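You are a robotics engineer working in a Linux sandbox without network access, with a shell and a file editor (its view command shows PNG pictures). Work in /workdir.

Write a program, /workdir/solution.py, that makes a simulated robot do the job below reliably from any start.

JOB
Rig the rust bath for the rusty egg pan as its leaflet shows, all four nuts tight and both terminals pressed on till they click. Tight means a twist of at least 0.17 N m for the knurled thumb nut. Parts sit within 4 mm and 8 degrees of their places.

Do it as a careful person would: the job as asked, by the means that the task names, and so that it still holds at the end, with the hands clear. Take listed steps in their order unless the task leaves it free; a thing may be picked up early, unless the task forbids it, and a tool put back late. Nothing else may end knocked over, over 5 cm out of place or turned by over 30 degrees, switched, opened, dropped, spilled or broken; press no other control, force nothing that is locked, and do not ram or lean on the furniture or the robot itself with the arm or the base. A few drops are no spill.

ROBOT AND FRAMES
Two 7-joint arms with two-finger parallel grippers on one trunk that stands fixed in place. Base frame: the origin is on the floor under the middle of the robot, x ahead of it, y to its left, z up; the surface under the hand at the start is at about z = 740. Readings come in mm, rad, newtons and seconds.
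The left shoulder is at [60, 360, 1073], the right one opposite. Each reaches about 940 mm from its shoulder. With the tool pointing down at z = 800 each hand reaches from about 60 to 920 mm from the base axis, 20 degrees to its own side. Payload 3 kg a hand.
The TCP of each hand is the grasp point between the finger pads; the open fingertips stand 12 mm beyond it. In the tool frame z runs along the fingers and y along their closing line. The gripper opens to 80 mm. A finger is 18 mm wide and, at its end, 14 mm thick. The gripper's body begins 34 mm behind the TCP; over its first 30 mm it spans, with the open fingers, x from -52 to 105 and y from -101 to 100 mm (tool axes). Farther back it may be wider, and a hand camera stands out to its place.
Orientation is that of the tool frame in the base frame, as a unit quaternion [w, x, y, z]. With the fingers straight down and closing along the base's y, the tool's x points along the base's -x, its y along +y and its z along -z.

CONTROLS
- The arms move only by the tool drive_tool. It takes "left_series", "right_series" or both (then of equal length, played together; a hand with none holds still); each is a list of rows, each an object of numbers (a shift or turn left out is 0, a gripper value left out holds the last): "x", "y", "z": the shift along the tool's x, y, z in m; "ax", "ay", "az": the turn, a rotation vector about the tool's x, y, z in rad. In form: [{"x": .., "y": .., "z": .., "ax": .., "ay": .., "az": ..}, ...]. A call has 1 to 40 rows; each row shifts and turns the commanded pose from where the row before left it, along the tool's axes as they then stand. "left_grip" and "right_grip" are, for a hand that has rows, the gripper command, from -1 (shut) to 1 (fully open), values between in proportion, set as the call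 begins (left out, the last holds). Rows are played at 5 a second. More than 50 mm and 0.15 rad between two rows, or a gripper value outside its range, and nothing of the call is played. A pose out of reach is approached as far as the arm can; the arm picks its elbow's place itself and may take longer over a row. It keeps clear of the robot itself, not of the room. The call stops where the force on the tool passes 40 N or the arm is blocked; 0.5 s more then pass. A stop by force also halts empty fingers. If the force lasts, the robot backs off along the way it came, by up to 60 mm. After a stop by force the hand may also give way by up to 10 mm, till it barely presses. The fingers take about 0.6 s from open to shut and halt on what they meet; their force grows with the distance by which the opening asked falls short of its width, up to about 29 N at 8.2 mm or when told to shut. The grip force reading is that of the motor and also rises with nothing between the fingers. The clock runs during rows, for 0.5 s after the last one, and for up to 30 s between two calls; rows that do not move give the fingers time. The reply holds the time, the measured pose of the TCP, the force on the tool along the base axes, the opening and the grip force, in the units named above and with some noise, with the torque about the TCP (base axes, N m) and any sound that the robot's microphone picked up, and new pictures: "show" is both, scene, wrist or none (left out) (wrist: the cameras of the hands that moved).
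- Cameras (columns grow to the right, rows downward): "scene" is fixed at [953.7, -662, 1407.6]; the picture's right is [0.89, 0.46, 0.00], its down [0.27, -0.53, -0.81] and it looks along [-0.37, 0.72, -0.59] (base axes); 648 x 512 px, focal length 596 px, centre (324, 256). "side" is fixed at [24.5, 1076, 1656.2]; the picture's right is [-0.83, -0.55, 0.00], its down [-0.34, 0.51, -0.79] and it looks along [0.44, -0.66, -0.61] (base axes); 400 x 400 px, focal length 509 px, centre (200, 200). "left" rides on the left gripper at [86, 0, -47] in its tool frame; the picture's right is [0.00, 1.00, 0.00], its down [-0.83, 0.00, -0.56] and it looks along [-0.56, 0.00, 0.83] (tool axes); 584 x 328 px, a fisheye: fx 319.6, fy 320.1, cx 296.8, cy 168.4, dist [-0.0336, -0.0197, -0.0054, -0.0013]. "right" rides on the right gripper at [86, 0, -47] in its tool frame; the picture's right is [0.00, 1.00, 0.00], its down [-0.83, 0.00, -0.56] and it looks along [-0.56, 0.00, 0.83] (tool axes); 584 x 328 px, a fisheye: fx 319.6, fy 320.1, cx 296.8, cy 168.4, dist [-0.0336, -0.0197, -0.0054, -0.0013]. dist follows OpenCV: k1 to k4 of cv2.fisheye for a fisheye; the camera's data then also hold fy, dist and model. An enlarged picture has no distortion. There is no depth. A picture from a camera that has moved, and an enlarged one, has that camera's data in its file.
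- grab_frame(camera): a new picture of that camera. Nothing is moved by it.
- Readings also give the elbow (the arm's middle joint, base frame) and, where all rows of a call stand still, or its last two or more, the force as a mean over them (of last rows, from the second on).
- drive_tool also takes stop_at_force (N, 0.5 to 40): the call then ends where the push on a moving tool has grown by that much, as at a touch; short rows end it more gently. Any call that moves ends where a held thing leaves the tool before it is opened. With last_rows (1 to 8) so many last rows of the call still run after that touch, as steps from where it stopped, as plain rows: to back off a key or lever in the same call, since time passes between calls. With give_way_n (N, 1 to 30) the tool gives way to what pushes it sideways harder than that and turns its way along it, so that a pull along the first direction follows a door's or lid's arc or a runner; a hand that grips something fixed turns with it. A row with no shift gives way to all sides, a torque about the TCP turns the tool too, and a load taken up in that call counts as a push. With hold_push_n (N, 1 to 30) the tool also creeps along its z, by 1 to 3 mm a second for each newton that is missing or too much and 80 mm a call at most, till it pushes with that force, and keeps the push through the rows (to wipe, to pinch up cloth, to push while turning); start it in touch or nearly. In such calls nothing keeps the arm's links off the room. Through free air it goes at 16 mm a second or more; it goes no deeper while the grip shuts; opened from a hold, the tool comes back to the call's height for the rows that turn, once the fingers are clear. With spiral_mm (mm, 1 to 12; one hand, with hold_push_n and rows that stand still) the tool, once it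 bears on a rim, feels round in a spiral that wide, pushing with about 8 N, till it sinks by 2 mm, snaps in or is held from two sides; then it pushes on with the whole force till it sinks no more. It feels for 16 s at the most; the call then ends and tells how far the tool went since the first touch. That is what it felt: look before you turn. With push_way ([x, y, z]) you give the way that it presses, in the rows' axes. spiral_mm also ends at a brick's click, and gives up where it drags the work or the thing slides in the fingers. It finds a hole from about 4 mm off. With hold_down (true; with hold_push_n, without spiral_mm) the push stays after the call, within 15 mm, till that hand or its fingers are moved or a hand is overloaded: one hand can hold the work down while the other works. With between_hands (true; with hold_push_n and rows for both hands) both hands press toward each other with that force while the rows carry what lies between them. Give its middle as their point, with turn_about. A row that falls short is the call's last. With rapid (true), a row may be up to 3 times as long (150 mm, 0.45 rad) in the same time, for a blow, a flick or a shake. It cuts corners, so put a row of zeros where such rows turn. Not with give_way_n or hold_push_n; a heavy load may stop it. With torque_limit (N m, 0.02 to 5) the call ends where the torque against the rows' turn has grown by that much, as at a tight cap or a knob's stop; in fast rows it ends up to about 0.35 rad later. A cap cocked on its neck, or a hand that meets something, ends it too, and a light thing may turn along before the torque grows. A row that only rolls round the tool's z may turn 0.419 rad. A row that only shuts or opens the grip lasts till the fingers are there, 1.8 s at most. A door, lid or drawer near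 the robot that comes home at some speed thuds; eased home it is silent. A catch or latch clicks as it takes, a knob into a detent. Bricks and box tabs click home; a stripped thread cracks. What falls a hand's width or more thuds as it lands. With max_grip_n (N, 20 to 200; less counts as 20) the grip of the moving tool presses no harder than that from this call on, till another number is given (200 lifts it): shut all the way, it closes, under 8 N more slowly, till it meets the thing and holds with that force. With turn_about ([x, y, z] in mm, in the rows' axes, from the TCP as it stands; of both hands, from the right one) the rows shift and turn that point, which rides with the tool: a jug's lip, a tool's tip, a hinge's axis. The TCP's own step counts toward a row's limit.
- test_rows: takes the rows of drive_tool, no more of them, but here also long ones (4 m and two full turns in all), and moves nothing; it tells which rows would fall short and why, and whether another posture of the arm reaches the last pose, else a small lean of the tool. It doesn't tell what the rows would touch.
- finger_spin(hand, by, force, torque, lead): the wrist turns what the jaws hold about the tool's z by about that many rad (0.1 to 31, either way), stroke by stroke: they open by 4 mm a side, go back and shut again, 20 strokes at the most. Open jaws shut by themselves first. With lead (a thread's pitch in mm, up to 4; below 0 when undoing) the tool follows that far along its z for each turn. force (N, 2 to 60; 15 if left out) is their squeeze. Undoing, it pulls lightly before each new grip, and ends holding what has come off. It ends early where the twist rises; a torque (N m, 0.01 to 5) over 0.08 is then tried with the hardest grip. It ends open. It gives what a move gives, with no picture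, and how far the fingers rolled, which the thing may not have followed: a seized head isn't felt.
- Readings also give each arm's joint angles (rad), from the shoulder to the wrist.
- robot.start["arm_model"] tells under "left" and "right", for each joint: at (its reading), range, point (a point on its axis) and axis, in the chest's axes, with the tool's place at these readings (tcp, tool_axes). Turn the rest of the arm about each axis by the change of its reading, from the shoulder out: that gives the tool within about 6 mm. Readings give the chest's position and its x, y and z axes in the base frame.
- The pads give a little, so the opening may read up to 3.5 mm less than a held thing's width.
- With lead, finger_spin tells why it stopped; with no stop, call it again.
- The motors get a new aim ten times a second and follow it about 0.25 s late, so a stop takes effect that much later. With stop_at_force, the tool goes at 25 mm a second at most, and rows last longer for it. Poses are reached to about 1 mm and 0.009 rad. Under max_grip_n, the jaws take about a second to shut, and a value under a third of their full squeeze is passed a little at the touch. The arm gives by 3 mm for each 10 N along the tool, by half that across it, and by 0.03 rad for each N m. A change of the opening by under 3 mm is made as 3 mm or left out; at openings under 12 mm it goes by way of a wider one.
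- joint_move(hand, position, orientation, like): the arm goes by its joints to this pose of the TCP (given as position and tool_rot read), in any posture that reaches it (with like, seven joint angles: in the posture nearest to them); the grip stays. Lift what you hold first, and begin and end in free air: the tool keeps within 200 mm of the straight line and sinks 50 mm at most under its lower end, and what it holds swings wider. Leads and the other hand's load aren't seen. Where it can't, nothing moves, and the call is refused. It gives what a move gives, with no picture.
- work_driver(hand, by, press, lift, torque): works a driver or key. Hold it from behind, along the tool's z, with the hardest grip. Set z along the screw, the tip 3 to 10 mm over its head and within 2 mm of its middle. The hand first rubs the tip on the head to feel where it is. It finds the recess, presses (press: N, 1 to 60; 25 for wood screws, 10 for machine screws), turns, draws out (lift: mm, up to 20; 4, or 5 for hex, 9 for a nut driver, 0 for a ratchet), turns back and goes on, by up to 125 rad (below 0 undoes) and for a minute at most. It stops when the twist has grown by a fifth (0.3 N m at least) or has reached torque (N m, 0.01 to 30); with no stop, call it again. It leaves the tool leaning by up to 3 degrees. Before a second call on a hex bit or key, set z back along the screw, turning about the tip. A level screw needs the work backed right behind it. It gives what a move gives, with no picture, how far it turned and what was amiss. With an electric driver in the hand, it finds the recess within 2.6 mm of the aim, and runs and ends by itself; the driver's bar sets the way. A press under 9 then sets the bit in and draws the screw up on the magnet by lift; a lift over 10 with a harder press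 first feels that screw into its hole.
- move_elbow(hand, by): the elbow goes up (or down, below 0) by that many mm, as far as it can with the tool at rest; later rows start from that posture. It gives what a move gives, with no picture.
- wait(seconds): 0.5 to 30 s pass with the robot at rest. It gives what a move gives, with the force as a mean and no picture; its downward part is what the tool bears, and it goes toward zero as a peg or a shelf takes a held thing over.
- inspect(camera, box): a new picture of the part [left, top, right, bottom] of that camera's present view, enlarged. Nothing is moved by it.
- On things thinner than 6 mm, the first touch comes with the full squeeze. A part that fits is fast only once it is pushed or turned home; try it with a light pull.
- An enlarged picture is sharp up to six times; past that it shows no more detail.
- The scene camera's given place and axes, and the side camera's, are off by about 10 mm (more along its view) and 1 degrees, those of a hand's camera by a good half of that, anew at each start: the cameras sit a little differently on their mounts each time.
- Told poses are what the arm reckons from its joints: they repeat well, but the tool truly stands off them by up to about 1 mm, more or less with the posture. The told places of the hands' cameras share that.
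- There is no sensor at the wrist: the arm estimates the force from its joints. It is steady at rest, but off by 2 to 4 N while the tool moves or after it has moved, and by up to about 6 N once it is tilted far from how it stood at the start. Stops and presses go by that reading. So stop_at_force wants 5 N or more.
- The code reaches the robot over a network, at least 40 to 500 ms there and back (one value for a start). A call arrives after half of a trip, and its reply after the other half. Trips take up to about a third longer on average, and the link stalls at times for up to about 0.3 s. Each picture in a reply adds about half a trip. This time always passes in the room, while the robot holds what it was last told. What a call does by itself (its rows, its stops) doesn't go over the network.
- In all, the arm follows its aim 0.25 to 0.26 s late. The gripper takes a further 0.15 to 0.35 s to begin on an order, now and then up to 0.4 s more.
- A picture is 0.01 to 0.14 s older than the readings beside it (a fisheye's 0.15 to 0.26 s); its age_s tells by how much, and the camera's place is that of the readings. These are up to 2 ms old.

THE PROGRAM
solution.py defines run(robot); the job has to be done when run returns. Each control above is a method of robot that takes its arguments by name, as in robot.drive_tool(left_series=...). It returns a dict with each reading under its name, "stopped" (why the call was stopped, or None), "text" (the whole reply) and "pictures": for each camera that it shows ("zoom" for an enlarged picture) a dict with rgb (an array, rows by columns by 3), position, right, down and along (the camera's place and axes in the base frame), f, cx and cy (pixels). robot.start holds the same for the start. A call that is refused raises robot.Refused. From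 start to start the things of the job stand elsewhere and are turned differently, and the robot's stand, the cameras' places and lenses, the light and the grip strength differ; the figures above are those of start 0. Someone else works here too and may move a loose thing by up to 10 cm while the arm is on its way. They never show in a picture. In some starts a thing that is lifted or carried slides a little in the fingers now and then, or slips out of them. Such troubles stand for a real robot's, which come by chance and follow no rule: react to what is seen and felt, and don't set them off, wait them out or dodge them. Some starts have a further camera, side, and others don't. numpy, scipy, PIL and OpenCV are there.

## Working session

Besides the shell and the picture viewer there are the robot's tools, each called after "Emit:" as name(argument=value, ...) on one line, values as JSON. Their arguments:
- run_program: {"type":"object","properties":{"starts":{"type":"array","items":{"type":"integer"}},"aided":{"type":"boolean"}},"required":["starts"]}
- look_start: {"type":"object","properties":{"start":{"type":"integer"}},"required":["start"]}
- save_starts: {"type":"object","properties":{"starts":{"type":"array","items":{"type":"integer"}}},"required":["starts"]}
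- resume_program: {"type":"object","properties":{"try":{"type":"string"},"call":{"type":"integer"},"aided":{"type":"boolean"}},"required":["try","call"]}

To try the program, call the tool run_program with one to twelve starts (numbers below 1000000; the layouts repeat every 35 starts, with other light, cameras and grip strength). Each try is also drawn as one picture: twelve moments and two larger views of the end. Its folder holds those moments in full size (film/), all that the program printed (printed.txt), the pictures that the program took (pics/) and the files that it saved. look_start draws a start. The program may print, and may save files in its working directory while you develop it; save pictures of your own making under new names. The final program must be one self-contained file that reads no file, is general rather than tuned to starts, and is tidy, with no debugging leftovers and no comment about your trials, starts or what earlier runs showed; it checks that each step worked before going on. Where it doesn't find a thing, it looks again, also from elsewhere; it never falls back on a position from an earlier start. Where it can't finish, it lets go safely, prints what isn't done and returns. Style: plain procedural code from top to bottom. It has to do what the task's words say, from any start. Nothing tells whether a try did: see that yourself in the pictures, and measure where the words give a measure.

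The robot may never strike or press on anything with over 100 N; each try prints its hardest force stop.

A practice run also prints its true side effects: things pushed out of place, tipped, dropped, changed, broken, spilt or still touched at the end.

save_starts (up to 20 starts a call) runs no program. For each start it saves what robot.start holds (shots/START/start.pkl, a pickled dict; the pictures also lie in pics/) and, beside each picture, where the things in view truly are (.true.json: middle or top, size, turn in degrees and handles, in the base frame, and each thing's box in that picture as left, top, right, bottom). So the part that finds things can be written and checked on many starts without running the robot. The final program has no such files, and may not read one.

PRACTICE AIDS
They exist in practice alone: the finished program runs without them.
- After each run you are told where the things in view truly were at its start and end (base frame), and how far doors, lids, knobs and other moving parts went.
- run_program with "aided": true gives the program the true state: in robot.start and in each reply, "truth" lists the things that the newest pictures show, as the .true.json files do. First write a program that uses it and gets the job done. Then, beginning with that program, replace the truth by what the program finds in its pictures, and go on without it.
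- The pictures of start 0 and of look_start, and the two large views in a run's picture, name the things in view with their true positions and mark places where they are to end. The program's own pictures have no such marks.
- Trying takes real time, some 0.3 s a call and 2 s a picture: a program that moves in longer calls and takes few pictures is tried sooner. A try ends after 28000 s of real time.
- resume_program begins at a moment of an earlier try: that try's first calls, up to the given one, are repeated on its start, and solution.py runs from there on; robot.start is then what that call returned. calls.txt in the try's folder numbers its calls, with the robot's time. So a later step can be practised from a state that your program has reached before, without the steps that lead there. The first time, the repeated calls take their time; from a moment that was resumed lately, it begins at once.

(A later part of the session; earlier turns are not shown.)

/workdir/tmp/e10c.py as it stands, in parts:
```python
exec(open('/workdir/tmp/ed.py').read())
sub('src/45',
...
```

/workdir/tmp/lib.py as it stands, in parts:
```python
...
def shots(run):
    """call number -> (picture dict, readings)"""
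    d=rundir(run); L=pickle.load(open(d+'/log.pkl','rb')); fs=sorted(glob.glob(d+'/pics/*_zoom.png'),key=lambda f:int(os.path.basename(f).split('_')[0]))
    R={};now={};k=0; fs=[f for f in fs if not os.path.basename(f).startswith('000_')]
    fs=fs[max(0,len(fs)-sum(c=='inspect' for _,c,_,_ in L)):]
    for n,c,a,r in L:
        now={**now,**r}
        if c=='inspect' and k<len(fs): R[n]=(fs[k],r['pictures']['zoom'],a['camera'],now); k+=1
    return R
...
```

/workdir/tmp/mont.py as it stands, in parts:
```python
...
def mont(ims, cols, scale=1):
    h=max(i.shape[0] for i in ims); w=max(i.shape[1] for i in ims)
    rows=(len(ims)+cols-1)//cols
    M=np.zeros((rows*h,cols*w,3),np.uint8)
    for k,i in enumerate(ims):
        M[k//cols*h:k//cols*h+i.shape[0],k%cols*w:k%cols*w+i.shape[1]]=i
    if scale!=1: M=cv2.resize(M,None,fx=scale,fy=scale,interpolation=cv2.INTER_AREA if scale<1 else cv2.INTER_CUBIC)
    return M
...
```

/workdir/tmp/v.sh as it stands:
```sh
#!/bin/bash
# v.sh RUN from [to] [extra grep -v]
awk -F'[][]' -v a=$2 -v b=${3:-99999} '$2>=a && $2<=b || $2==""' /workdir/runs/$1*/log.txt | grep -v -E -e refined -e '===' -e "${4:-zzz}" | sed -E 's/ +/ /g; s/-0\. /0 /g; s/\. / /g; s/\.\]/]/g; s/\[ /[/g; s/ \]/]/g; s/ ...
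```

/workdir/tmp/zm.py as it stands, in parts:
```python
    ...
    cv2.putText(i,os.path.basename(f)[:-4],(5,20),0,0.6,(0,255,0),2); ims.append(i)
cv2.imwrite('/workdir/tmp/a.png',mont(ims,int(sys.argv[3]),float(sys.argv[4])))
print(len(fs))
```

Emit:
run_program(starts=[108,111,159,96,102,104,105,106,117,109,91,194])

```text
start 108: the program ran to its end; ended at 1591 s after 644 calls; force stops 0; side effects: none; picture: runs/032_start108/film.png
truly, at the start (base frame, mm): plastic screen middle [658.0, 155.0, 814.0], turned -90.0 degrees; plastic screen middle [713.0, 155.0, 814.0], turned -90.0 degrees; steel anode middle [545.0, -30.0, 825.0], turned -90.0 degrees; steel anode middle [545.0, -85.0, 825.0], turned -90.0 degrees; steel anode middle [545.0, -140.0, 825.0], turned -90.0 degrees; steel anode middle [545.0, -195.0, 825.0], turned -90.0 degrees; rusty egg pan middle [650.0, -70.0, 840.0], turned -90.0 degrees; wooden bridge middle [637.0, 430.0, 772.0], turned -90.0 degrees; short copper link middle [430.0, 430.0, 767.0], turned -90.0 degrees; short copper link middle [478.0, 430.0, 767.0], turned -90.0 degrees; long copper link middle [526.0, 430.0, 767.0], turned -90.0 degrees; copper terminal link middle [574.0, 430.0, 775.0], turned -90.0 degrees; stem thermometer middle [719.0, -240.0, 764.0], turned 99.0 degrees; knurled thumb nut middle [477.0, -185.0, 760.0], turned 90.0 degrees; knurled thumb nut middle [591.0, -114.0, 760.0], turned -40.0 degrees; knurled thumb nut middle [628.0, -185.0, 760.0], turned 89.0 degrees
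truly, at the end (base frame, mm): plastic screen middle [478.0, 154.0, 828.0], turned -90.0 degrees; plastic screen middle [542.0, 156.0, 828.0], turned -90.0 degrees; steel anode middle [568.0, 245.0, 839.0], turned -95.0 degrees; steel anode middle [452.0, 245.0, 839.0], turned -95.0 degrees; steel anode middle [568.0, 65.0, 839.0], turned -95.0 degrees; steel anode middle [452.0, 65.0, 839.0], turned -94.0 degrees; rusty egg pan middle [511.0, 155.0, 854.0], turned -90.0 degrees; wooden bridge middle [510.0, 155.0, 878.0], turned -90.0 degrees; short copper link middle [511.0, 245.0, 899.0], turned 0.0 degrees; short copper link middle [510.0, 65.0, 899.0], turned 0.0 degrees; long copper link middle [569.0, 156.0, 902.0], turned -90.0 degrees; copper terminal link middle [453.0, 155.0, 910.0], turned -90.0 degrees; stem thermometer middle [510.0, 95.0, 856.0], turned -135.0 degrees; knurled thumb nut middle [452.0, 65.0, 912.0], turned 65.0 degrees; knurled thumb nut middle [452.0, 245.0, 912.0], turned 2.0 degrees; knurled thumb nut middle [568.0, 245.0, 912.0], turned -88.0 degrees
Trying again: the right arm does not get to where it is wanted.
The rust bath is rigged.

start 111: the program ran to its end; ended at 1707 s after 691 calls; force stops 0; side effects: none; picture: runs/032_start111/film.png
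truly, at the start (base frame, mm): plastic screen middle [608.0, 155.0, 814.0], turned -90.0 degrees; plastic screen middle [663.0, 155.0, 814.0], turned -90.0 degrees; steel anode middle [495.0, -30.0, 825.0], turned -90.0 degrees; steel anode middle [495.0, -85.0, 825.0], turned -90.0 degrees; steel anode middle [495.0, -140.0, 825.0], turned -90.0 degrees; steel anode middle [495.0, -195.0, 825.0], turned -90.0 degrees; rusty egg pan middle [600.0, -70.0, 840.0], turned -90.0 degrees; wooden bridge middle [587.0, 430.0, 772.0], turned -90.0 degrees; short copper link middle [380.0, 430.0, 767.0], turned -90.0 degrees; short copper link middle [428.0, 430.0, 767.0], turned -90.0 degrees; long copper link middle [476.0, 430.0, 767.0], turned -90.0 degrees; copper terminal link middle [524.0, 430.0, 775.0], turned -90.0 degrees; stem thermometer middle [541.0, -278.0, 780.0], turned 22.0 degrees; knurled thumb nut middle [543.0, -183.0, 760.0], turned 180.0 degrees; knurled thumb nut middle [358.0, -58.0, 760.0], turned 50.0 degrees; knurled thumb nut middle [445.0, -258.0, 760.0], turned -51.0 degrees
truly, at the end (base frame, mm): plastic screen middle [428.0, 155.0, 828.0], turned -90.0 degrees; plastic screen middle [493.0, 155.0, 828.0], turned -90.0 degrees; steel anode middle [518.0, 245.0, 839.0], turned -95.0 degrees; steel anode middle [402.0, 245.0, 839.0], turned -94.0 degrees; steel anode middle [518.0, 65.0, 839.0], turned -95.0 degrees; steel anode middle [402.0, 65.0, 839.0], turned -95.0 degrees; rusty egg pan middle [461.0, 155.0, 854.0], turned -90.0 degrees; wooden bridge middle [461.0, 155.0, 878.0], turned -90.0 degrees; short copper link middle [461.0, 244.0, 899.0], turned 0.0 degrees; short copper link middle [461.0, 65.0, 899.0], turned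 -1.0 degrees; long copper link middle [519.0, 155.0, 902.0], turned -90.0 degrees; copper terminal link middle [402.0, 154.0, 910.0], turned -89.0 degrees; stem thermometer middle [461.0, 96.0, 856.0], turned 5.0 degrees; knurled thumb nut middle [518.0, 245.0, 912.0], turned 48.0 degrees; knurled thumb nut middle [518.0, 65.0, 912.0], turned 17.0 degrees; knurled thumb nut middle [402.0, 245.0, 912.0], turned -60.0 degrees
Trying again: the red cap does not sit fast on its seat.
The rust bath is rigged.

start 159: the program ran to its end; ended at 1789 s after 769 calls; force stops 0; side effects: none; picture: runs/032_start159/film.png
truly, at the start (base frame, mm): plastic screen middle [508.0, 55.0, 814.0], turned -90.0 degrees; plastic screen middle [563.0, 55.0, 814.0], turned -90.0 degrees; steel anode middle [395.0, -130.0, 825.0], turned -90.0 degrees; steel anode middle [395.0, -185.0, 825.0], turned -90.0 degrees; steel anode middle [395.0, -240.0, 825.0], turned -90.0 degrees; steel anode middle [395.0, -295.0, 825.0], turned -90.0 degrees; rusty egg pan middle [500.0, -170.0, 840.0], turned -90.0 degrees; wooden bridge middle [487.0, 330.0, 772.0], turned -90.0 degrees; short copper link middle [280.0, 330.0, 767.0], turned -90.0 degrees; short copper link middle [328.0, 330.0, 767.0], turned -90.0 degrees; long copper link middle [376.0, 330.0, 767.0], turned -90.0 degrees; copper terminal link middle [424.0, 330.0, 775.0], turned -90.0 degrees; stem thermometer middle [444.0, -128.0, 764.0], turned 1.0 degrees; knurled thumb nut middle [437.0, -267.0, 760.0], turned -115.0 degrees; knurled thumb nut middle [585.0, -98.0, 760.0], turned -92.0 degrees; knurled thumb nut middle [362.0, -312.0, 760.0], turned -85.0 degrees
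truly, at the end (base frame, mm): plastic screen middle [328.0, 54.0, 828.0], turned -90.0 degrees; plastic screen middle [392.0, 54.0, 828.0], turned -90.0 degrees; steel anode middle [418.0, 145.0, 839.0], turned -95.0 degrees; steel anode middle [302.0, 145.0, 839.0], turned -95.0 degrees; steel anode middle [418.0, -35.0, 839.0], turned -95.0 degrees; steel anode middle [302.0, -35.0, 839.0], turned -94.0 degrees; rusty egg pan middle [361.0, 55.0, 854.0], turned -90.0 degrees; wooden bridge middle [361.0, 54.0, 878.0], turned -90.0 degrees; short copper link middle [361.0, 144.0, 899.0], turned 0.0 degrees; short copper link middle [361.0, -36.0, 899.0], turned 0.0 degrees; long copper link middle [419.0, 56.0, 902.0], turned -90.0 degrees; copper terminal link middle [303.0, 56.0, 910.0], turned -90.0 degrees; stem thermometer middle [361.0, -5.0, 856.0], turned -105.0 degrees; knurled thumb nut middle [418.0, 145.0, 912.0], turned 117.0 degrees; knurled thumb nut middle [418.0, -35.0, 912.0], turned -80.0 degrees; knurled thumb nut middle [302.0, -35.0, 912.0], turned -37.0 degrees
Trying again: the left arm does not get to where it is wanted.
Trying again: the left arm does not get to where it is wanted.
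The rust bath is rigged.

start 96: the program ran to its end; ended at 1772 s after 694 calls; force stops 0; side effects: none; picture: runs/032_start96/film.png
truly, at the start (base frame, mm): plastic screen middle [608.0, 55.0, 814.0], turned -90.0 degrees; plastic screen middle [663.0, 55.0, 814.0], turned -90.0 degrees; steel anode middle [495.0, -130.0, 825.0], turned -90.0 degrees; steel anode middle [495.0, -185.0, 825.0], turned -90.0 degrees; steel anode middle [495.0, -240.0, 825.0], turned -90.0 degrees; steel anode middle [495.0, -295.0, 825.0], turned -90.0 degrees; rusty egg pan middle [600.0, -170.0, 840.0], turned -90.0 degrees; wooden bridge middle [587.0, 330.0, 772.0], turned -90.0 degrees; short copper link middle [380.0, 330.0, 767.0], turned -90.0 degrees; short copper link middle [428.0, 330.0, 767.0], turned -90.0 degrees; long copper link middle [476.0, 330.0, 767.0], turned -90.0 degrees; copper terminal link middle [524.0, 330.0, 775.0], turned -90.0 degrees; stem thermometer middle [669.0, -247.0, 764.0], turned 166.0 degrees; knurled thumb nut middle [399.0, -248.0, 760.0], turned 0.0 degrees; knurled thumb nut middle [531.0, -224.0, 760.0], turned 20.0 degrees; knurled thumb nut middle [508.0, -337.0, 760.0], turned -159.0 degrees
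truly, at the end (base frame, mm): plastic screen middle [428.0, 55.0, 828.0], turned -90.0 degrees; plastic screen middle [493.0, 54.0, 828.0], turned -90.0 degrees; steel anode middle [518.0, 145.0, 839.0], turned -95.0 degrees; steel anode middle [402.0, 145.0, 839.0], turned -95.0 degrees; steel anode middle [518.0, -35.0, 839.0], turned -95.0 degrees; steel anode middle [402.0, -35.0, 839.0], turned -94.0 degrees; rusty egg pan middle [460.0, 55.0, 854.0], turned -90.0 degrees; wooden bridge middle [461.0, 54.0, 878.0], turned -90.0 degrees; short copper link middle [461.0, 145.0, 899.0], turned 0.0 degrees; short copper link middle [460.0, -35.0, 899.0], turned 0.0 degrees; long copper link middle [519.0, 56.0, 902.0], turned -90.0 degrees; copper terminal link middle [402.0, 55.0, 910.0], turned -90.0 degrees; stem thermometer middle [461.0, -5.0, 856.0], turned -155.0 degrees; knurled thumb nut middle [402.0, -35.0, 912.0], turned -14.0 degrees; knurled thumb nut middle [518.0, 145.0, 912.0], turned 42.0 degrees; knurled thumb nut middle [402.0, 145.0, 912.0], turned 174.0 degrees
Trying again: the nut 2 is no longer where it was.
The rust bath is rigged.

start 102: the program ran to its end; ended at 1664 s after 620 calls; force stops 0; side effects: none; picture: runs/032_start102/film.png
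truly, at the start (base frame, mm): plastic screen middle [658.0, 105.0, 814.0], turned -90.0 degrees; plastic screen middle [713.0, 105.0, 814.0], turned -90.0 degrees; steel anode middle [545.0, -80.0, 825.0], turned -90.0 degrees; steel anode middle [545.0, -135.0, 825.0], turned -90.0 degrees; steel anode middle [545.0, -190.0, 825.0], turned -90.0 degrees; steel anode middle [545.0, -245.0, 825.0], turned -90.0 degrees; rusty egg pan middle [650.0, -120.0, 840.0], turned -90.0 degrees; wooden bridge middle [637.0, 380.0, 772.0], turned -90.0 degrees; short copper link middle [430.0, 380.0, 767.0], turned -90.0 degrees; short copper link middle [478.0, 380.0, 767.0], turned -90.0 degrees; long copper link middle [526.0, 380.0, 767.0], turned -90.0 degrees; copper terminal link middle [574.0, 380.0, 775.0], turned -90.0 degrees; stem thermometer middle [511.0, -280.0, 764.0], turned -151.0 degrees; knurled thumb nut middle [424.0, -142.0, 760.0], turned 28.0 degrees; knurled thumb nut middle [570.0, -293.0, 760.0], turned 150.0 degrees; knurled thumb nut middle [583.0, -159.0, 760.0], turned -34.0 degrees
truly, at the end (base frame, mm): plastic screen middle [478.0, 104.0, 828.0], turned -90.0 degrees; plastic screen middle [542.0, 105.0, 828.0], turned -90.0 degrees; steel anode middle [568.0, 195.0, 839.0], turned -94.0 degrees; steel anode middle [452.0, 195.0, 839.0], turned -94.0 degrees; steel anode middle [568.0, 15.0, 839.0], turned -95.0 degrees; steel anode middle [452.0, 15.0, 839.0], turned -91.0 degrees; rusty egg pan middle [511.0, 105.0, 854.0], turned -90.0 degrees; wooden bridge middle [511.0, 104.0, 878.0], turned -90.0 degrees; short copper link middle [510.0, 195.0, 899.0], turned -1.0 degrees; short copper link middle [510.0, 14.0, 899.0], turned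 0.0 degrees; long copper link middle [568.0, 105.0, 902.0], turned -90.0 degrees; copper terminal link middle [453.0, 106.0, 910.0], turned -89.0 degrees; stem thermometer middle [512.0, 44.0, 856.0], turned -172.0 degrees; knurled thumb nut middle [568.0, 15.0, 912.0], turned 13.0 degrees; knurled thumb nut middle [452.0, 15.0, 912.0], turned 121.0 degrees; knurled thumb nut middle [568.0, 195.0, 912.0], turned 5.0 degrees
The rust bath is rigged.

start 104: the program ran to its end; ended at 1612 s after 610 calls; force stops 0; side effects: none; picture: runs/032_start104/film.png
truly, at the start (base frame, mm): plastic screen middle [708.0, 55.0, 814.0], turned -90.0 degrees; plastic screen middle [763.0, 55.0, 814.0], turned -90.0 degrees; steel anode middle [595.0, -130.0, 825.0], turned -90.0 degrees; steel anode middle [595.0, -185.0, 825.0], turned -90.0 degrees; steel anode middle [595.0, -240.0, 825.0], turned -90.0 degrees; steel anode middle [595.0, -295.0, 825.0], turned -90.0 degrees; rusty egg pan middle [700.0, -170.0, 840.0], turned -90.0 degrees; wooden bridge middle [687.0, 330.0, 772.0], turned -90.0 degrees; short copper link middle [480.0, 330.0, 767.0], turned -90.0 degrees; short copper link middle [528.0, 330.0, 767.0], turned -90.0 degrees; long copper link middle [576.0, 330.0, 767.0], turned -90.0 degrees; copper terminal link middle [624.0, 330.0, 775.0], turned -90.0 degrees; stem thermometer middle [745.0, -265.0, 764.0], turned -136.0 degrees; knurled thumb nut middle [635.0, -131.0, 760.0], turned 76.0 degrees; knurled thumb nut middle [784.0, -133.0, 760.0], turned 5.0 degrees; knurled thumb nut middle [556.0, -280.0, 760.0], turned -113.0 degrees
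truly, at the end (base frame, mm): plastic screen middle [528.0, 55.0, 828.0], turned -90.0 degrees; plastic screen middle [593.0, 56.0, 828.0], turned -90.0 degrees; steel anode middle [618.0, 145.0, 839.0], turned -95.0 degrees; steel anode middle [502.0, 145.0, 839.0], turned -95.0 degrees; steel anode middle [618.0, -35.0, 839.0], turned -95.0 degrees; steel anode middle [502.0, -35.0, 839.0], turned -94.0 degrees; rusty egg pan middle [561.0, 55.0, 854.0], turned -90.0 degrees; wooden bridge middle [561.0, 54.0, 878.0], turned -90.0 degrees; short copper link middle [561.0, 145.0, 899.0], turned -1.0 degrees; short copper link middle [559.0, -35.0, 899.0], turned 0.0 degrees; long copper link middle [619.0, 55.0, 902.0], turned -90.0 degrees; copper terminal link middle [502.0, 55.0, 910.0], turned -90.0 degrees; stem thermometer middle [562.0, -4.0, 856.0], turned -2.0 degrees; knurled thumb nut middle [502.0, -35.0, 912.0], turned 171.0 degrees; knurled thumb nut middle [618.0, -35.0, 912.0], turned 27.0 degrees; knurled thumb nut middle [618.0, 145.0, 912.0], turned -68.0 degrees
The rust bath is rigged.

start 105: the program ran to its end; ended at 1734 s after 666 calls; force stops 0; side effects: none; picture: runs/032_start105/film.png
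truly, at the start (base frame, mm): plastic screen middle [708.0, 105.0, 814.0], turned -90.0 degrees; plastic screen middle [763.0, 105.0, 814.0], turned -90.0 degrees; steel anode middle [595.0, -80.0, 825.0], turned -90.0 degrees; steel anode middle [595.0, -135.0, 825.0], turned -90.0 degrees; steel anode middle [595.0, -190.0, 825.0], turned -90.0 degrees; steel anode middle [595.0, -245.0, 825.0], turned -90.0 degrees; rusty egg pan middle [700.0, -120.0, 840.0], turned -90.0 degrees; wooden bridge middle [687.0, 380.0, 772.0], turned -90.0 degrees; short copper link middle [480.0, 380.0, 767.0], turned -90.0 degrees; short copper link middle [528.0, 380.0, 767.0], turned -90.0 degrees; long copper link middle [576.0, 380.0, 767.0], turned -90.0 degrees; copper terminal link middle [624.0, 380.0, 775.0], turned -90.0 degrees; stem thermometer middle [740.0, -43.0, 764.0], turned 96.0 degrees; knurled thumb nut middle [506.0, -169.0, 760.0], turned 155.0 degrees; knurled thumb nut middle [679.0, 64.0, 760.0], turned 8.0 degrees; knurled thumb nut middle [768.0, -119.0, 760.0], turned 79.0 degrees
truly, at the end (base frame, mm): plastic screen middle [528.0, 105.0, 828.0], turned -90.0 degrees; plastic screen middle [592.0, 105.0, 828.0], turned -90.0 degrees; steel anode middle [618.0, 195.0, 839.0], turned -95.0 degrees; steel anode middle [502.0, 195.0, 839.0], turned -95.0 degrees; steel anode middle [618.0, 15.0, 839.0], turned -95.0 degrees; steel anode middle [502.0, 16.0, 839.0], turned -92.0 degrees; rusty egg pan middle [560.0, 105.0, 854.0], turned -90.0 degrees; wooden bridge middle [561.0, 105.0, 878.0], turned -90.0 degrees; short copper link middle [560.0, 196.0, 899.0], turned 0.0 degrees; short copper link middle [560.0, 15.0, 899.0], turned 0.0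 degrees; long copper link middle [618.0, 106.0, 902.0], turned -90.0 degrees; copper terminal link middle [502.0, 106.0, 910.0], turned -90.0 degrees; stem thermometer middle [562.0, 45.0, 856.0], turned 156.0 degrees; knurled thumb nut middle [502.0, 16.0, 912.0], turned 155.0 degrees; knurled thumb nut middle [618.0, 15.0, 912.0], turned -171.0 degrees; knurled thumb nut middle [502.0, 195.0, 912.0], turned 119.0 degrees
Trying again: the right arm does not get to where it is wanted.
The rust bath is rigged.

start 106: the program ran to its end; ended at 1889 s after 704 calls; force stops 0; side effects: none; picture: runs/032_start106/film.png
truly, at the start (base frame, mm): plastic screen middle [608.0, 155.0, 814.0], turned -90.0 degrees; plastic screen middle [663.0, 155.0, 814.0], turned -90.0 degrees; steel anode middle [495.0, -30.0, 825.0], turned -90.0 degrees; steel anode middle [495.0, -85.0, 825.0], turned -90.0 degrees; steel anode middle [495.0, -140.0, 825.0], turned -90.0 degrees; steel anode middle [495.0, -195.0, 825.0], turned -90.0 degrees; rusty egg pan middle [600.0, -70.0, 840.0], turned -90.0 degrees; wooden bridge middle [587.0, 430.0, 772.0], turned -90.0 degrees; short copper link middle [380.0, 430.0, 767.0], turned -90.0 degrees; short copper link middle [428.0, 430.0, 767.0], turned -90.0 degrees; long copper link middle [476.0, 430.0, 767.0], turned -90.0 degrees; copper terminal link middle [524.0, 430.0, 775.0], turned -90.0 degrees; stem thermometer middle [507.0, -241.0, 764.0], turned -105.0 degrees; knurled thumb nut middle [666.0, -24.0, 760.0], turned 169.0 degrees; knurled thumb nut middle [557.0, -50.0, 760.0], turned 157.0 degrees; knurled thumb nut middle [446.0, -95.0, 760.0], turned 76.0 degrees
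truly, at the end (base frame, mm): plastic screen middle [428.0, 155.0, 828.0], turned -90.0 degrees; plastic screen middle [493.0, 154.0, 828.0], turned -90.0 degrees; steel anode middle [518.0, 245.0, 839.0], turned -94.0 degrees; steel anode middle [402.0, 245.0, 839.0], turned -94.0 degrees; steel anode middle [518.0, 65.0, 839.0], turned -95.0 degrees; steel anode middle [403.0, 66.0, 839.0], turned -90.0 degrees; rusty egg pan middle [461.0, 155.0, 854.0], turned -90.0 degrees; wooden bridge middle [461.0, 155.0, 878.0], turned -90.0 degrees; short copper link middle [461.0, 245.0, 899.0], turned 1.0 degrees; short copper link middle [460.0, 66.0, 899.0], turned 0.0 degrees; long copper link middle [518.0, 156.0, 902.0], turned -90.0 degrees; copper terminal link middle [404.0, 155.0, 910.0], turned -90.0 degrees; stem thermometer middle [462.0, 95.0, 856.0], turned -91.0 degrees; knurled thumb nut middle [518.0, 245.0, 912.0], turned -155.0 degrees; knurled thumb nut middle [518.0, 65.0, 912.0], turned -100.0 degrees; knurled thumb nut middle [402.0, 245.0, 912.0], turned 7.0 degrees
Trying again: the screen 1 slipped out of the fingers.
Trying again: the screen 2 slipped out of the fingers.
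The rust bath is rigged.

start 117: the program ran to its end; ended at 1793 s after 661 calls; force stops 0; side effects: none; picture: runs/032_start117/film.png
truly, at the start (base frame, mm): plastic screen middle [658.0, 155.0, 814.0], turned -90.0 degrees; plastic screen middle [713.0, 155.0, 814.0], turned -90.0 degrees; steel anode middle [545.0, -30.0, 825.0], turned -90.0 degrees; steel anode middle [545.0, -85.0, 825.0], turned -90.0 degrees; steel anode middle [545.0, -140.0, 825.0], turned -90.0 degrees; steel anode middle [545.0, -195.0, 825.0], turned -90.0 degrees; rusty egg pan middle [650.0, -70.0, 840.0], turned -90.0 degrees; wooden bridge middle [637.0, 430.0, 772.0], turned -90.0 degrees; short copper link middle [430.0, 430.0, 767.0], turned -90.0 degrees; short copper link middle [478.0, 430.0, 767.0], turned -90.0 degrees; long copper link middle [526.0, 430.0, 767.0], turned -90.0 degrees; copper terminal link middle [574.0, 430.0, 775.0], turned -90.0 degrees; stem thermometer middle [691.0, -141.0, 764.0], turned 110.0 degrees; knurled thumb nut middle [382.0, -112.0, 752.0], turned 0.0 degrees; knurled thumb nut middle [500.0, -242.0, 760.0], turned -6.0 degrees; knurled thumb nut middle [505.0, -6.0, 760.0], turned -80.0 degrees
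truly, at the end (base frame, mm): plastic screen middle [478.0, 156.0, 828.0], turned -90.0 degrees; plastic screen middle [542.0, 156.0, 828.0], turned -90.0 degrees; steel anode middle [568.0, 245.0, 839.0], turned -95.0 degrees; steel anode middle [452.0, 245.0, 839.0], turned -94.0 degrees; steel anode middle [568.0, 65.0, 839.0], turned -95.0 degrees; steel anode middle [452.0, 65.0, 839.0], turned -95.0 degrees; rusty egg pan middle [510.0, 155.0, 854.0], turned -90.0 degrees; wooden bridge middle [510.0, 154.0, 878.0], turned -90.0 degrees; short copper link middle [512.0, 245.0, 899.0], turned 0.0 degrees; short copper link middle [509.0, 65.0, 899.0], turned -1.0 degrees; long copper link middle [570.0, 156.0, 902.0], turned -90.0 degrees; copper terminal link middle [453.0, 156.0, 910.0], turned -90.0 degrees; stem thermometer middle [511.0, 95.0, 856.0], turned 115.0 degrees; knurled thumb nut middle [452.0, 65.0, 912.0], turned -109.0 degrees; knurled thumb nut middle [452.0, 245.0, 912.0], turned -45.0 degrees; knurled thumb nut middle [568.0, 245.0, 912.0], turned -105.0 degrees
Trying again: the right arm does not get to where it is wanted.
The rust bath is rigged.

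start 109: the program ran to its end; ended at 1694 s after 658 calls; force stops 0; side effects: none; picture: runs/032_start109/film.png
truly, at the start (base frame, mm): plastic screen middle [608.0, 55.0, 814.0], turned -90.0 degrees; plastic screen middle [663.0, 55.0, 814.0], turned -90.0 degrees; steel anode middle [495.0, -130.0, 825.0], turned -90.0 degrees; steel anode middle [495.0, -185.0, 825.0], turned -90.0 degrees; steel anode middle [495.0, -240.0, 825.0], turned -90.0 degrees; steel anode middle [495.0, -295.0, 825.0], turned -90.0 degrees; rusty egg pan middle [600.0, -170.0, 840.0], turned -90.0 degrees; wooden bridge middle [587.0, 330.0, 772.0], turned -90.0 degrees; short copper link middle [380.0, 330.0, 767.0], turned -90.0 degrees; short copper link middle [428.0, 330.0, 767.0], turned -90.0 degrees; long copper link middle [476.0, 330.0, 767.0], turned -90.0 degrees; copper terminal link middle [524.0, 330.0, 775.0], turned -90.0 degrees; stem thermometer middle [653.0, -305.0, 764.0], turned -43.0 degrees; knurled thumb nut middle [536.0, -103.0, 760.0], turned -104.0 degrees; knurled thumb nut middle [429.0, -199.0, 760.0], turned -156.0 degrees; knurled thumb nut middle [405.0, -360.0, 760.0], turned 73.0 degrees
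truly, at the end (base frame, mm): plastic screen middle [428.0, 55.0, 828.0], turned -90.0 degrees; plastic screen middle [493.0, 54.0, 828.0], turned -90.0 degrees; steel anode middle [518.0, 145.0, 839.0], turned -95.0 degrees; steel anode middle [402.0, 145.0, 839.0], turned -95.0 degrees; steel anode middle [518.0, -35.0, 839.0], turned -95.0 degrees; steel anode middle [402.0, -35.0, 839.0], turned -94.0 degrees; rusty egg pan middle [461.0, 55.0, 854.0], turned -90.0 degrees; wooden bridge middle [461.0, 54.0, 878.0], turned -90.0 degrees; short copper link middle [460.0, 144.0, 899.0], turned 0.0 degrees; short copper link middle [459.0, -36.0, 899.0], turned 0.0 degrees; long copper link middle [519.0, 56.0, 902.0], turned -90.0 degrees; copper terminal link middle [403.0, 54.0, 910.0], turned -90.0 degrees; stem thermometer middle [461.0, -4.0, 856.0], turned -46.0 degrees; knurled thumb nut middle [402.0, -35.0, 912.0], turned 170.0 degrees; knurled thumb nut middle [518.0, 145.0, 912.0], turned -130.0 degrees; knurled thumb nut middle [402.0, 145.0, 912.0], turned 47.0 degrees
The rust bath is rigged.

start 91: the program ran to its end; ended at 1647 s after 598 calls; force stops 0; side effects: none; picture: runs/032_start91/film.png
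truly, at the start (base frame, mm): plastic screen middle [658.0, 105.0, 814.0], turned -90.0 degrees; plastic screen middle [713.0, 105.0, 814.0], turned -90.0 degrees; steel anode middle [545.0, -80.0, 825.0], turned -90.0 degrees; steel anode middle [545.0, -135.0, 825.0], turned -90.0 degrees; steel anode middle [545.0, -190.0, 825.0], turned -90.0 degrees; steel anode middle [545.0, -245.0, 825.0], turned -90.0 degrees; rusty egg pan middle [650.0, -120.0, 840.0], turned -90.0 degrees; wooden bridge middle [637.0, 380.0, 772.0], turned -90.0 degrees; short copper link middle [430.0, 380.0, 767.0], turned -90.0 degrees; short copper link middle [478.0, 380.0, 767.0], turned -90.0 degrees; long copper link middle [526.0, 380.0, 767.0], turned -90.0 degrees; copper terminal link middle [574.0, 380.0, 775.0], turned -90.0 degrees; stem thermometer middle [612.0, -239.0, 764.0], turned 29.0 degrees; knurled thumb nut middle [476.0, -201.0, 760.0], turned -110.0 degrees; knurled thumb nut middle [713.0, -72.0, 760.0], turned -23.0 degrees; knurled thumb nut middle [592.0, -179.0, 760.0], turned 109.0 degrees
truly, at the end (base frame, mm): plastic screen middle [478.0, 105.0, 828.0], turned -90.0 degrees; plastic screen middle [543.0, 104.0, 828.0], turned -90.0 degrees; steel anode middle [568.0, 195.0, 839.0], turned -95.0 degrees; steel anode middle [452.0, 195.0, 839.0], turned -95.0 degrees; steel anode middle [568.0, 15.0, 839.0], turned -94.0 degrees; steel anode middle [452.0, 15.0, 839.0], turned -95.0 degrees; rusty egg pan middle [510.0, 105.0, 854.0], turned -90.0 degrees; wooden bridge middle [511.0, 105.0, 878.0], turned -90.0 degrees; short copper link middle [511.0, 194.0, 899.0], turned 0.0 degrees; short copper link middle [511.0, 14.0, 899.0], turned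 0.0 degrees; long copper link middle [568.0, 106.0, 902.0], turned -90.0 degrees; copper terminal link middle [452.0, 105.0, 910.0], turned -91.0 degrees; stem thermometer middle [512.0, 45.0, 856.0], turned 175.0 degrees; knurled thumb nut middle [568.0, 15.0, 912.0], turned -114.0 degrees; knurled thumb nut middle [568.0, 195.0, 912.0], turned -30.0 degrees; knurled thumb nut middle [452.0, 195.0, 912.0], turned 111.0 degrees
The rust bath is rigged.

start 194: the program ran to its end; ended at 1848 s after 787 calls; force stops 0; side effects: none; picture: runs/032_start194/film.png
truly, at the start (base frame, mm): plastic screen middle [508.0, 55.0, 814.0], turned -90.0 degrees; plastic screen middle [563.0, 55.0, 814.0], turned -90.0 degrees; steel anode middle [395.0, -130.0, 825.0], turned -90.0 degrees; steel anode middle [395.0, -185.0, 825.0], turned -90.0 degrees; steel anode middle [395.0, -240.0, 825.0], turned -90.0 degrees; steel anode middle [395.0, -295.0, 825.0], turned -90.0 degrees; rusty egg pan middle [500.0, -170.0, 840.0], turned -90.0 degrees; wooden bridge middle [487.0, 330.0, 772.0], turned -90.0 degrees; short copper link middle [280.0, 330.0, 767.0], turned -90.0 degrees; short copper link middle [328.0, 330.0, 767.0], turned -90.0 degrees; long copper link middle [376.0, 330.0, 767.0], turned -90.0 degrees; copper terminal link middle [424.0, 330.0, 775.0], turned -90.0 degrees; stem thermometer middle [444.0, -128.0, 764.0], turned 1.0 degrees; knurled thumb nut middle [437.0, -267.0, 760.0], turned -115.0 degrees; knurled thumb nut middle [585.0, -98.0, 760.0], turned -92.0 degrees; knurled thumb nut middle [362.0, -312.0, 760.0], turned -85.0 degrees
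truly, at the end (base frame, mm): plastic screen middle [328.0, 55.0, 828.0], turned -90.0 degrees; plastic screen middle [392.0, 54.0, 828.0], turned -90.0 degrees; steel anode middle [418.0, 145.0, 839.0], turned -94.0 degrees; steel anode middle [302.0, 145.0, 839.0], turned -95.0 degrees; steel anode middle [418.0, -35.0, 839.0], turned -95.0 degrees; steel anode middle [302.0, -35.0, 839.0], turned -93.0 degrees; rusty egg pan middle [360.0, 55.0, 854.0], turned -90.0 degrees; wooden bridge middle [361.0, 54.0, 878.0], turned -90.0 degrees; short copper link middle [361.0, 145.0, 899.0], turned 1.0 degrees; short copper link middle [361.0, -36.0, 899.0], turned -179.0 degrees; long copper link middle [419.0, 55.0, 902.0], turned -90.0 degrees; copper terminal link middle [303.0, 56.0, 910.0], turned -90.0 degrees; stem thermometer middle [361.0, -4.0, 856.0], turned -65.0 degrees; knurled thumb nut middle [418.0, 145.0, 912.0], turned 116.0 degrees; knurled thumb nut middle [418.0, -35.0, 912.0], turned -69.0 degrees; knurled thumb nut middle [302.0, -35.0, 912.0], turned -102.0 degrees
Trying again: the pan slipped out of the fingers.
Trying again: the bridge slipped out of the fingers.
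Trying again: the left arm does not get to where it is wanted.
Trying again: the nut 2 is no longer where it was.
The rust bath is rigged.
```

```bash
cd /workdir; cp -r src tmp/src_c10b; n=$(grep -m1 "advance red cap" runs/032_start111/log.txt | sed -E 's/\[([0-9]+)\].*/\1/'); W=200 tmp/v.sh 032_start111 $n 999; for d in runs/032_* runs/031_*; do echo $d tight $(grep -c "rose to the torque" $d/log.txt) snaps $(grep -c "heard:.*snap" $d/log.txt) $(grep -o -h -E "heard: [a-z, ]+" $d/log.txt | sort | uniq -c | tr '\n' ' '); done; grep -h "rose to the torque" runs/032_start111/log.txt | head -3
```

```text
[608] fasten: black cap q=1.00 [0.1 0.4 173.6] [-0.4 0 -0.1] d=[0.1 0.4 -0.4] [-0.4 0 -0.1] [-0.2 -0.1 0] [0 0 -0]
[608] --- advance red cap t 1581.3
[615] search: red cap cover=0.84 q=0.88 heart=[-21.3 -153.6 10.2] axis=[0 0 1] from=[-20 -154 9]
[617] PLAN red cap right size 19 [140 -335 73] pick [-25.2 -161.1 17.7] [-79.5 130.7 21.3] lean 30 30 1.2s
[620] grasp: red cap q=0.88 [-21.2 -153.7 -0.1] [0 0 62.6] d=[0 -0.1 -0.1] [0 0 0]
[624] regauge: red cap q=0.55 [-21.9 -153.2 44.5] [0.2 -0.3 62.5] d=[0 0 0.1] [0 -0.3 0]
[624] SLID red cap [0.2 0 0.5] [0 -5 -0]
[627] regauge: red cap q=0.69 [139.7 -334.6 79.6] [-0.8 0.6 100.3] d=[-0.4 0 0.2] [0 1.1 0]
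[630] let go red cap [139.9 -334.5 72.4] [0.1 -0.2 100.2] lean 27 w 17.8 F [2.1, 1.6, 2.8]
[632] --- advance red cap t 1617.1
[640] PLAN red cap right size 19 seat pick [140.3 -337.3 90.7] [-103.5 147.2 0] lean 0 0 0.3s
[642] grasp: red cap q=0.74 [140 -338.1 72.7] [0 0 70.2] d=[-0.3 -0.8 0] [0 0 0]
[646] regauge: red cap q=0.76 [139.3 -338.4 118.1] [0.1 0 70.3] d=[0.2 0 0.4] [0 -0.2 0]
[648] gauge: red cap q=0.81 [-57.7 1.3 189.6] [0.6 -0.8 79.9] d=[-0.5 0 0.2] [0 -0.9 0] [0.4 0.1 0.1] [0 0 0]
[648] refit: terminal link q=0.52 [-58 0.3 148.7] [-0.2 0.2 0.4] d=[-0.2 -0.1 0] [0 0 0.2] [0.4 0.1 0.1] [0 0 0]
[650] > stopped in row 6 (right hand): touch
[651] gauge: red cap q=0.82 [-58.2 0.6 165.3] [-0.1 0 79.9] d=[-0.4 0 0.2] [0 0.3 0] [0.2 0 -0.1] [0 0 0]
[653] gauge: red cap q=0.85 [-57.9 1 173.5] [-0.3 0 79.9] d=[-0.2 0.1 0.1] [0 0.1 0] [0.5 -0.2 0] [0 0 0]
[653] refit: terminal link q=0.58 [-58 0.2 148.7] [-0.2 0.2 0.4] d=[0 -0.1 0] [0 0 0.1] [0.5 -0.2 0] [0 0 0]
[657] gauge: red cap q=0.49 [-58.2 0.4 156.3] [-0.3 0.1 79.9] d=[0 0 0] [0 0.1 0] [0.3 -0.2 0.1] [0 0 0]
[659] let go red cap [-57.9 1.2 153.5] [-0.2 -0.6 79.8] lean 0 w 17.6 F [-3.9, -7.4, 31.1]
[663] fasten: red cap q=0.66 [-58 0.1 154.7] [-0.2 -0.2 80] d=[0.1 0 0.2] [-0.2 0 0] [0.6 0 0] [0 0 0]
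[663] TROUBLE the red cap does not sit fast on its seat
[665] --- advance red cap t 1660.7
[677] PLAN red cap left size 19 seat pick [-57.7 -1.2 173.4] [76.1 163.1 0] lean 0 0 0.3s
[679] grasp: red cap q=0.84 [-57.4 -1.6 155.5] [0 0 -50] d=[0.3 -0.4 0] [0 0 -0]
[682] > heard: snap
[682] let go red cap [-56.7 -2.3 151.7] [-0.1 -0.4 -50.1] lean 0 w 18.2 F [-6.1, 4.5, 27.6]
[685] fasten: red cap q=0.80 [-58 -0.9 154.7] [0.1 -0.2 -50] d=[0.7 -0.5 0.2] [0.2 -0.2 0] [-0.6 0 0] [0 0 0]
[686] > right hand out of reach, approached as far as the arm can: row 14 (row 14: the arm would meet the other arm; short by 8.0 mm and 0.0 rad)
[689] check_rig: thermometer q=0.71 [0.6 -60 64] [0 0.7 80] d=[-0.3 0 -0.1] [0.2 0.3 0] [-0.6 0.1 0] [0 0 0] [0.1 0 0.3] [0 0 0]
[689] check_rig: short link 1 q=0.60 [0.3 88.9 145.6] [0.7 -0.8 89.9] d=[-0.3 0.2 0] [0 -0.6 -0.1] [-0.6 0.1 0] [0 0 0] [0.1 0 0.3] [0 0 0]
[689] check_rig: short link 2 q=0.79 [0.1 -89.9 145.8] [-0.1 -0.1 89.7] d=[0.6 -0.1 -0.1] [-0.2 -0.2 -0.4] [-0.6 0.1 0] [0 0 0] [0.1 0 0.3] [0 0 0]
[689] check_rig: long link q=0.78 [58.7 -0.6 148.5] [-0.1 0.8 0.3] d=[0.2 -0.3 -0.3] [-0.1 0.4 0.2] [-0.6 0.1 0] [0 0 0] [0.1 0 0.3] [0 0 0]
[689] check_rig: terminal link q=0.58 [-58.3 -0.3 148.1] [0 0.5 0.7] d=[-0.3 -0.5 -0.6] [0.2 0.3 0.3] [-0.6 0.1 0] [0 0 0] [0.1 0 0.3] [0 0 0]
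[689] check_rig: nut 1 q=0.59 [58.2 90.4 152.5] [0.1 0.1 70] d=[0.3 -0.9 -0.2] [0.1 0.1 0] [-0.6 0.1 0] [0 0 0] [0.1 0 0.3] [0 0 0]
[689] check_rig: nut 2 q=0.65 [-58.3 90.4 152.3] [0 0.3 60] d=[-0.2 0.1 0] [0.1 0 0] [-0.6 0.1 0] [0 0 0] [0.1 0 0.3] [0 0 0]
[689] check_rig: nut 3 q=0.61 [57.8 -89.7 152.8] [0.1 0.2 50] d=[0 0.3 0.3] [0.1 -0.1 0] [-0.6 0.1 0] [0 0 0] [0.1 0 0.3] [0 0 0]
[689] check_rig: nut 4 q=0.71 [-58.1 -89.8 152.6] [0.1 -0.1 60] d=[-0.2 0.1 0.1] [0.1 -0.3 0] [-0.6 0.1 0] [0 0 0] [0.1 0 0.3] [0 0 0]
[689] check_rig: black cap q=0.67 [0.4 0.4 173.9] [-0.2 0 -0.1] d=[0.3 0 0.3] [0.2 0 0] [-0.6 0.1 0] [0 0 0] [0.1 0 0.3] [0 0 0]
[689] check_rig: red cap q=0.60 [-58.4 -0.6 154.4] [-0.2 -0.2 -50] d=[-0.5 -0.1 -0.3] [-0.3 -0.1 0] [-0.6 0.1 0] [0 0 0] [0.1 0 0.3] [0 0 0]
[691] end; cpu 163.6 t 1707.2
runs/032_start102 tight 4 snaps 2 2 heard: snap
runs/032_start104 tight 4 snaps 2 2 heard: snap
runs/032_start105 tight 4 snaps 2 2 heard: snap
runs/032_start106 tight 4 snaps 2 2 heard: snap
runs/032_start108 tight 4 snaps 2 2 heard: snap
runs/032_start109 tight 4 snaps 2 2 heard: snap
runs/032_start111 tight 4 snaps 2 2 heard: snap
runs/032_start117 tight 4 snaps 2 2 heard: snap
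runs/032_start159 tight 4 snaps 2 2 heard: snap
runs/032_start194 tight 4 snaps 2 2 heard: snap
runs/032_start91 tight 4 snaps 2 2 heard: snap
runs/032_start96 tight 4 snaps 2 2 heard: snap
runs/031_start100 tight 4 snaps 2 2 heard: snap
runs/031_start103 tight 4 snaps 2 2 heard: snap
runs/031_start54 tight 0 snaps 0
runs/031_start78 tight 4 snaps 2 2 heard: snap
runs/031_start79 tight 4 snaps 2 2 heard: snap
runs/031_start80 tight 4 snaps 2 2 heard: snap
runs/031_start81 tight 4 snaps 2 2 heard: snap
runs/031_start83 tight 4 snaps 2 2 heard: snap
runs/031_start84 tight 4 snaps 2 2 heard: snap 1 heard: thud
runs/031_start86 tight 4 snaps 2 2 heard: snap
runs/031_start87 tight 4 snaps 2 2 heard: snap
runs/031_start88 tight 4 snaps 2 2 heard: snap
[420]   > finger_spin fingers rolled: 4.451 | strokes: 4 | stopped: the twist at the wrist rose to the torque asked for
[449]   > finger_spin fingers rolled: 5.341 | strokes: 4 | stopped: the twist at the wrist rose to the torque asked for
[478]   > finger_spin fingers rolled: 4.904 | strokes: 4 | stopped: the twist at the wrist rose to the torque asked for
```

```bash
cd /workdir && cat > tmp/fin.py <<'E'
# fin.py BATCH : last picture of each run
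import sys,glob,os,cv2,numpy as np
sys.path.insert(0,'/workdir/tmp'); from mont import mont
ims=[]
for d in sorted(glob.glob(f'/workdir/runs/{sys.argv[1]}_*')):
    fs=sorted(glob.glob(d+'/pics/*_zoom.png'),key=lambda f:int(os.path.basename(f).split('_')[0]))
    i=cv2.imread(fs[-int(sys.argv[2]) if len(sys.argv)>2 else -2])[::-1,::-1]; h=i.shape[0]; i=i[h//6:-h//6,h//6:-h//6].copy()
    cv2.putText(i,d.split('_')[-1],(5,20),0,0.6,(0,255,255),2); ims.append(i)
cv2.imwrite('/workdir/tmp/a.png',mont(ims,4,0.85))
E
python3 tmp/fin.py 032
```

```text
(no output)
```

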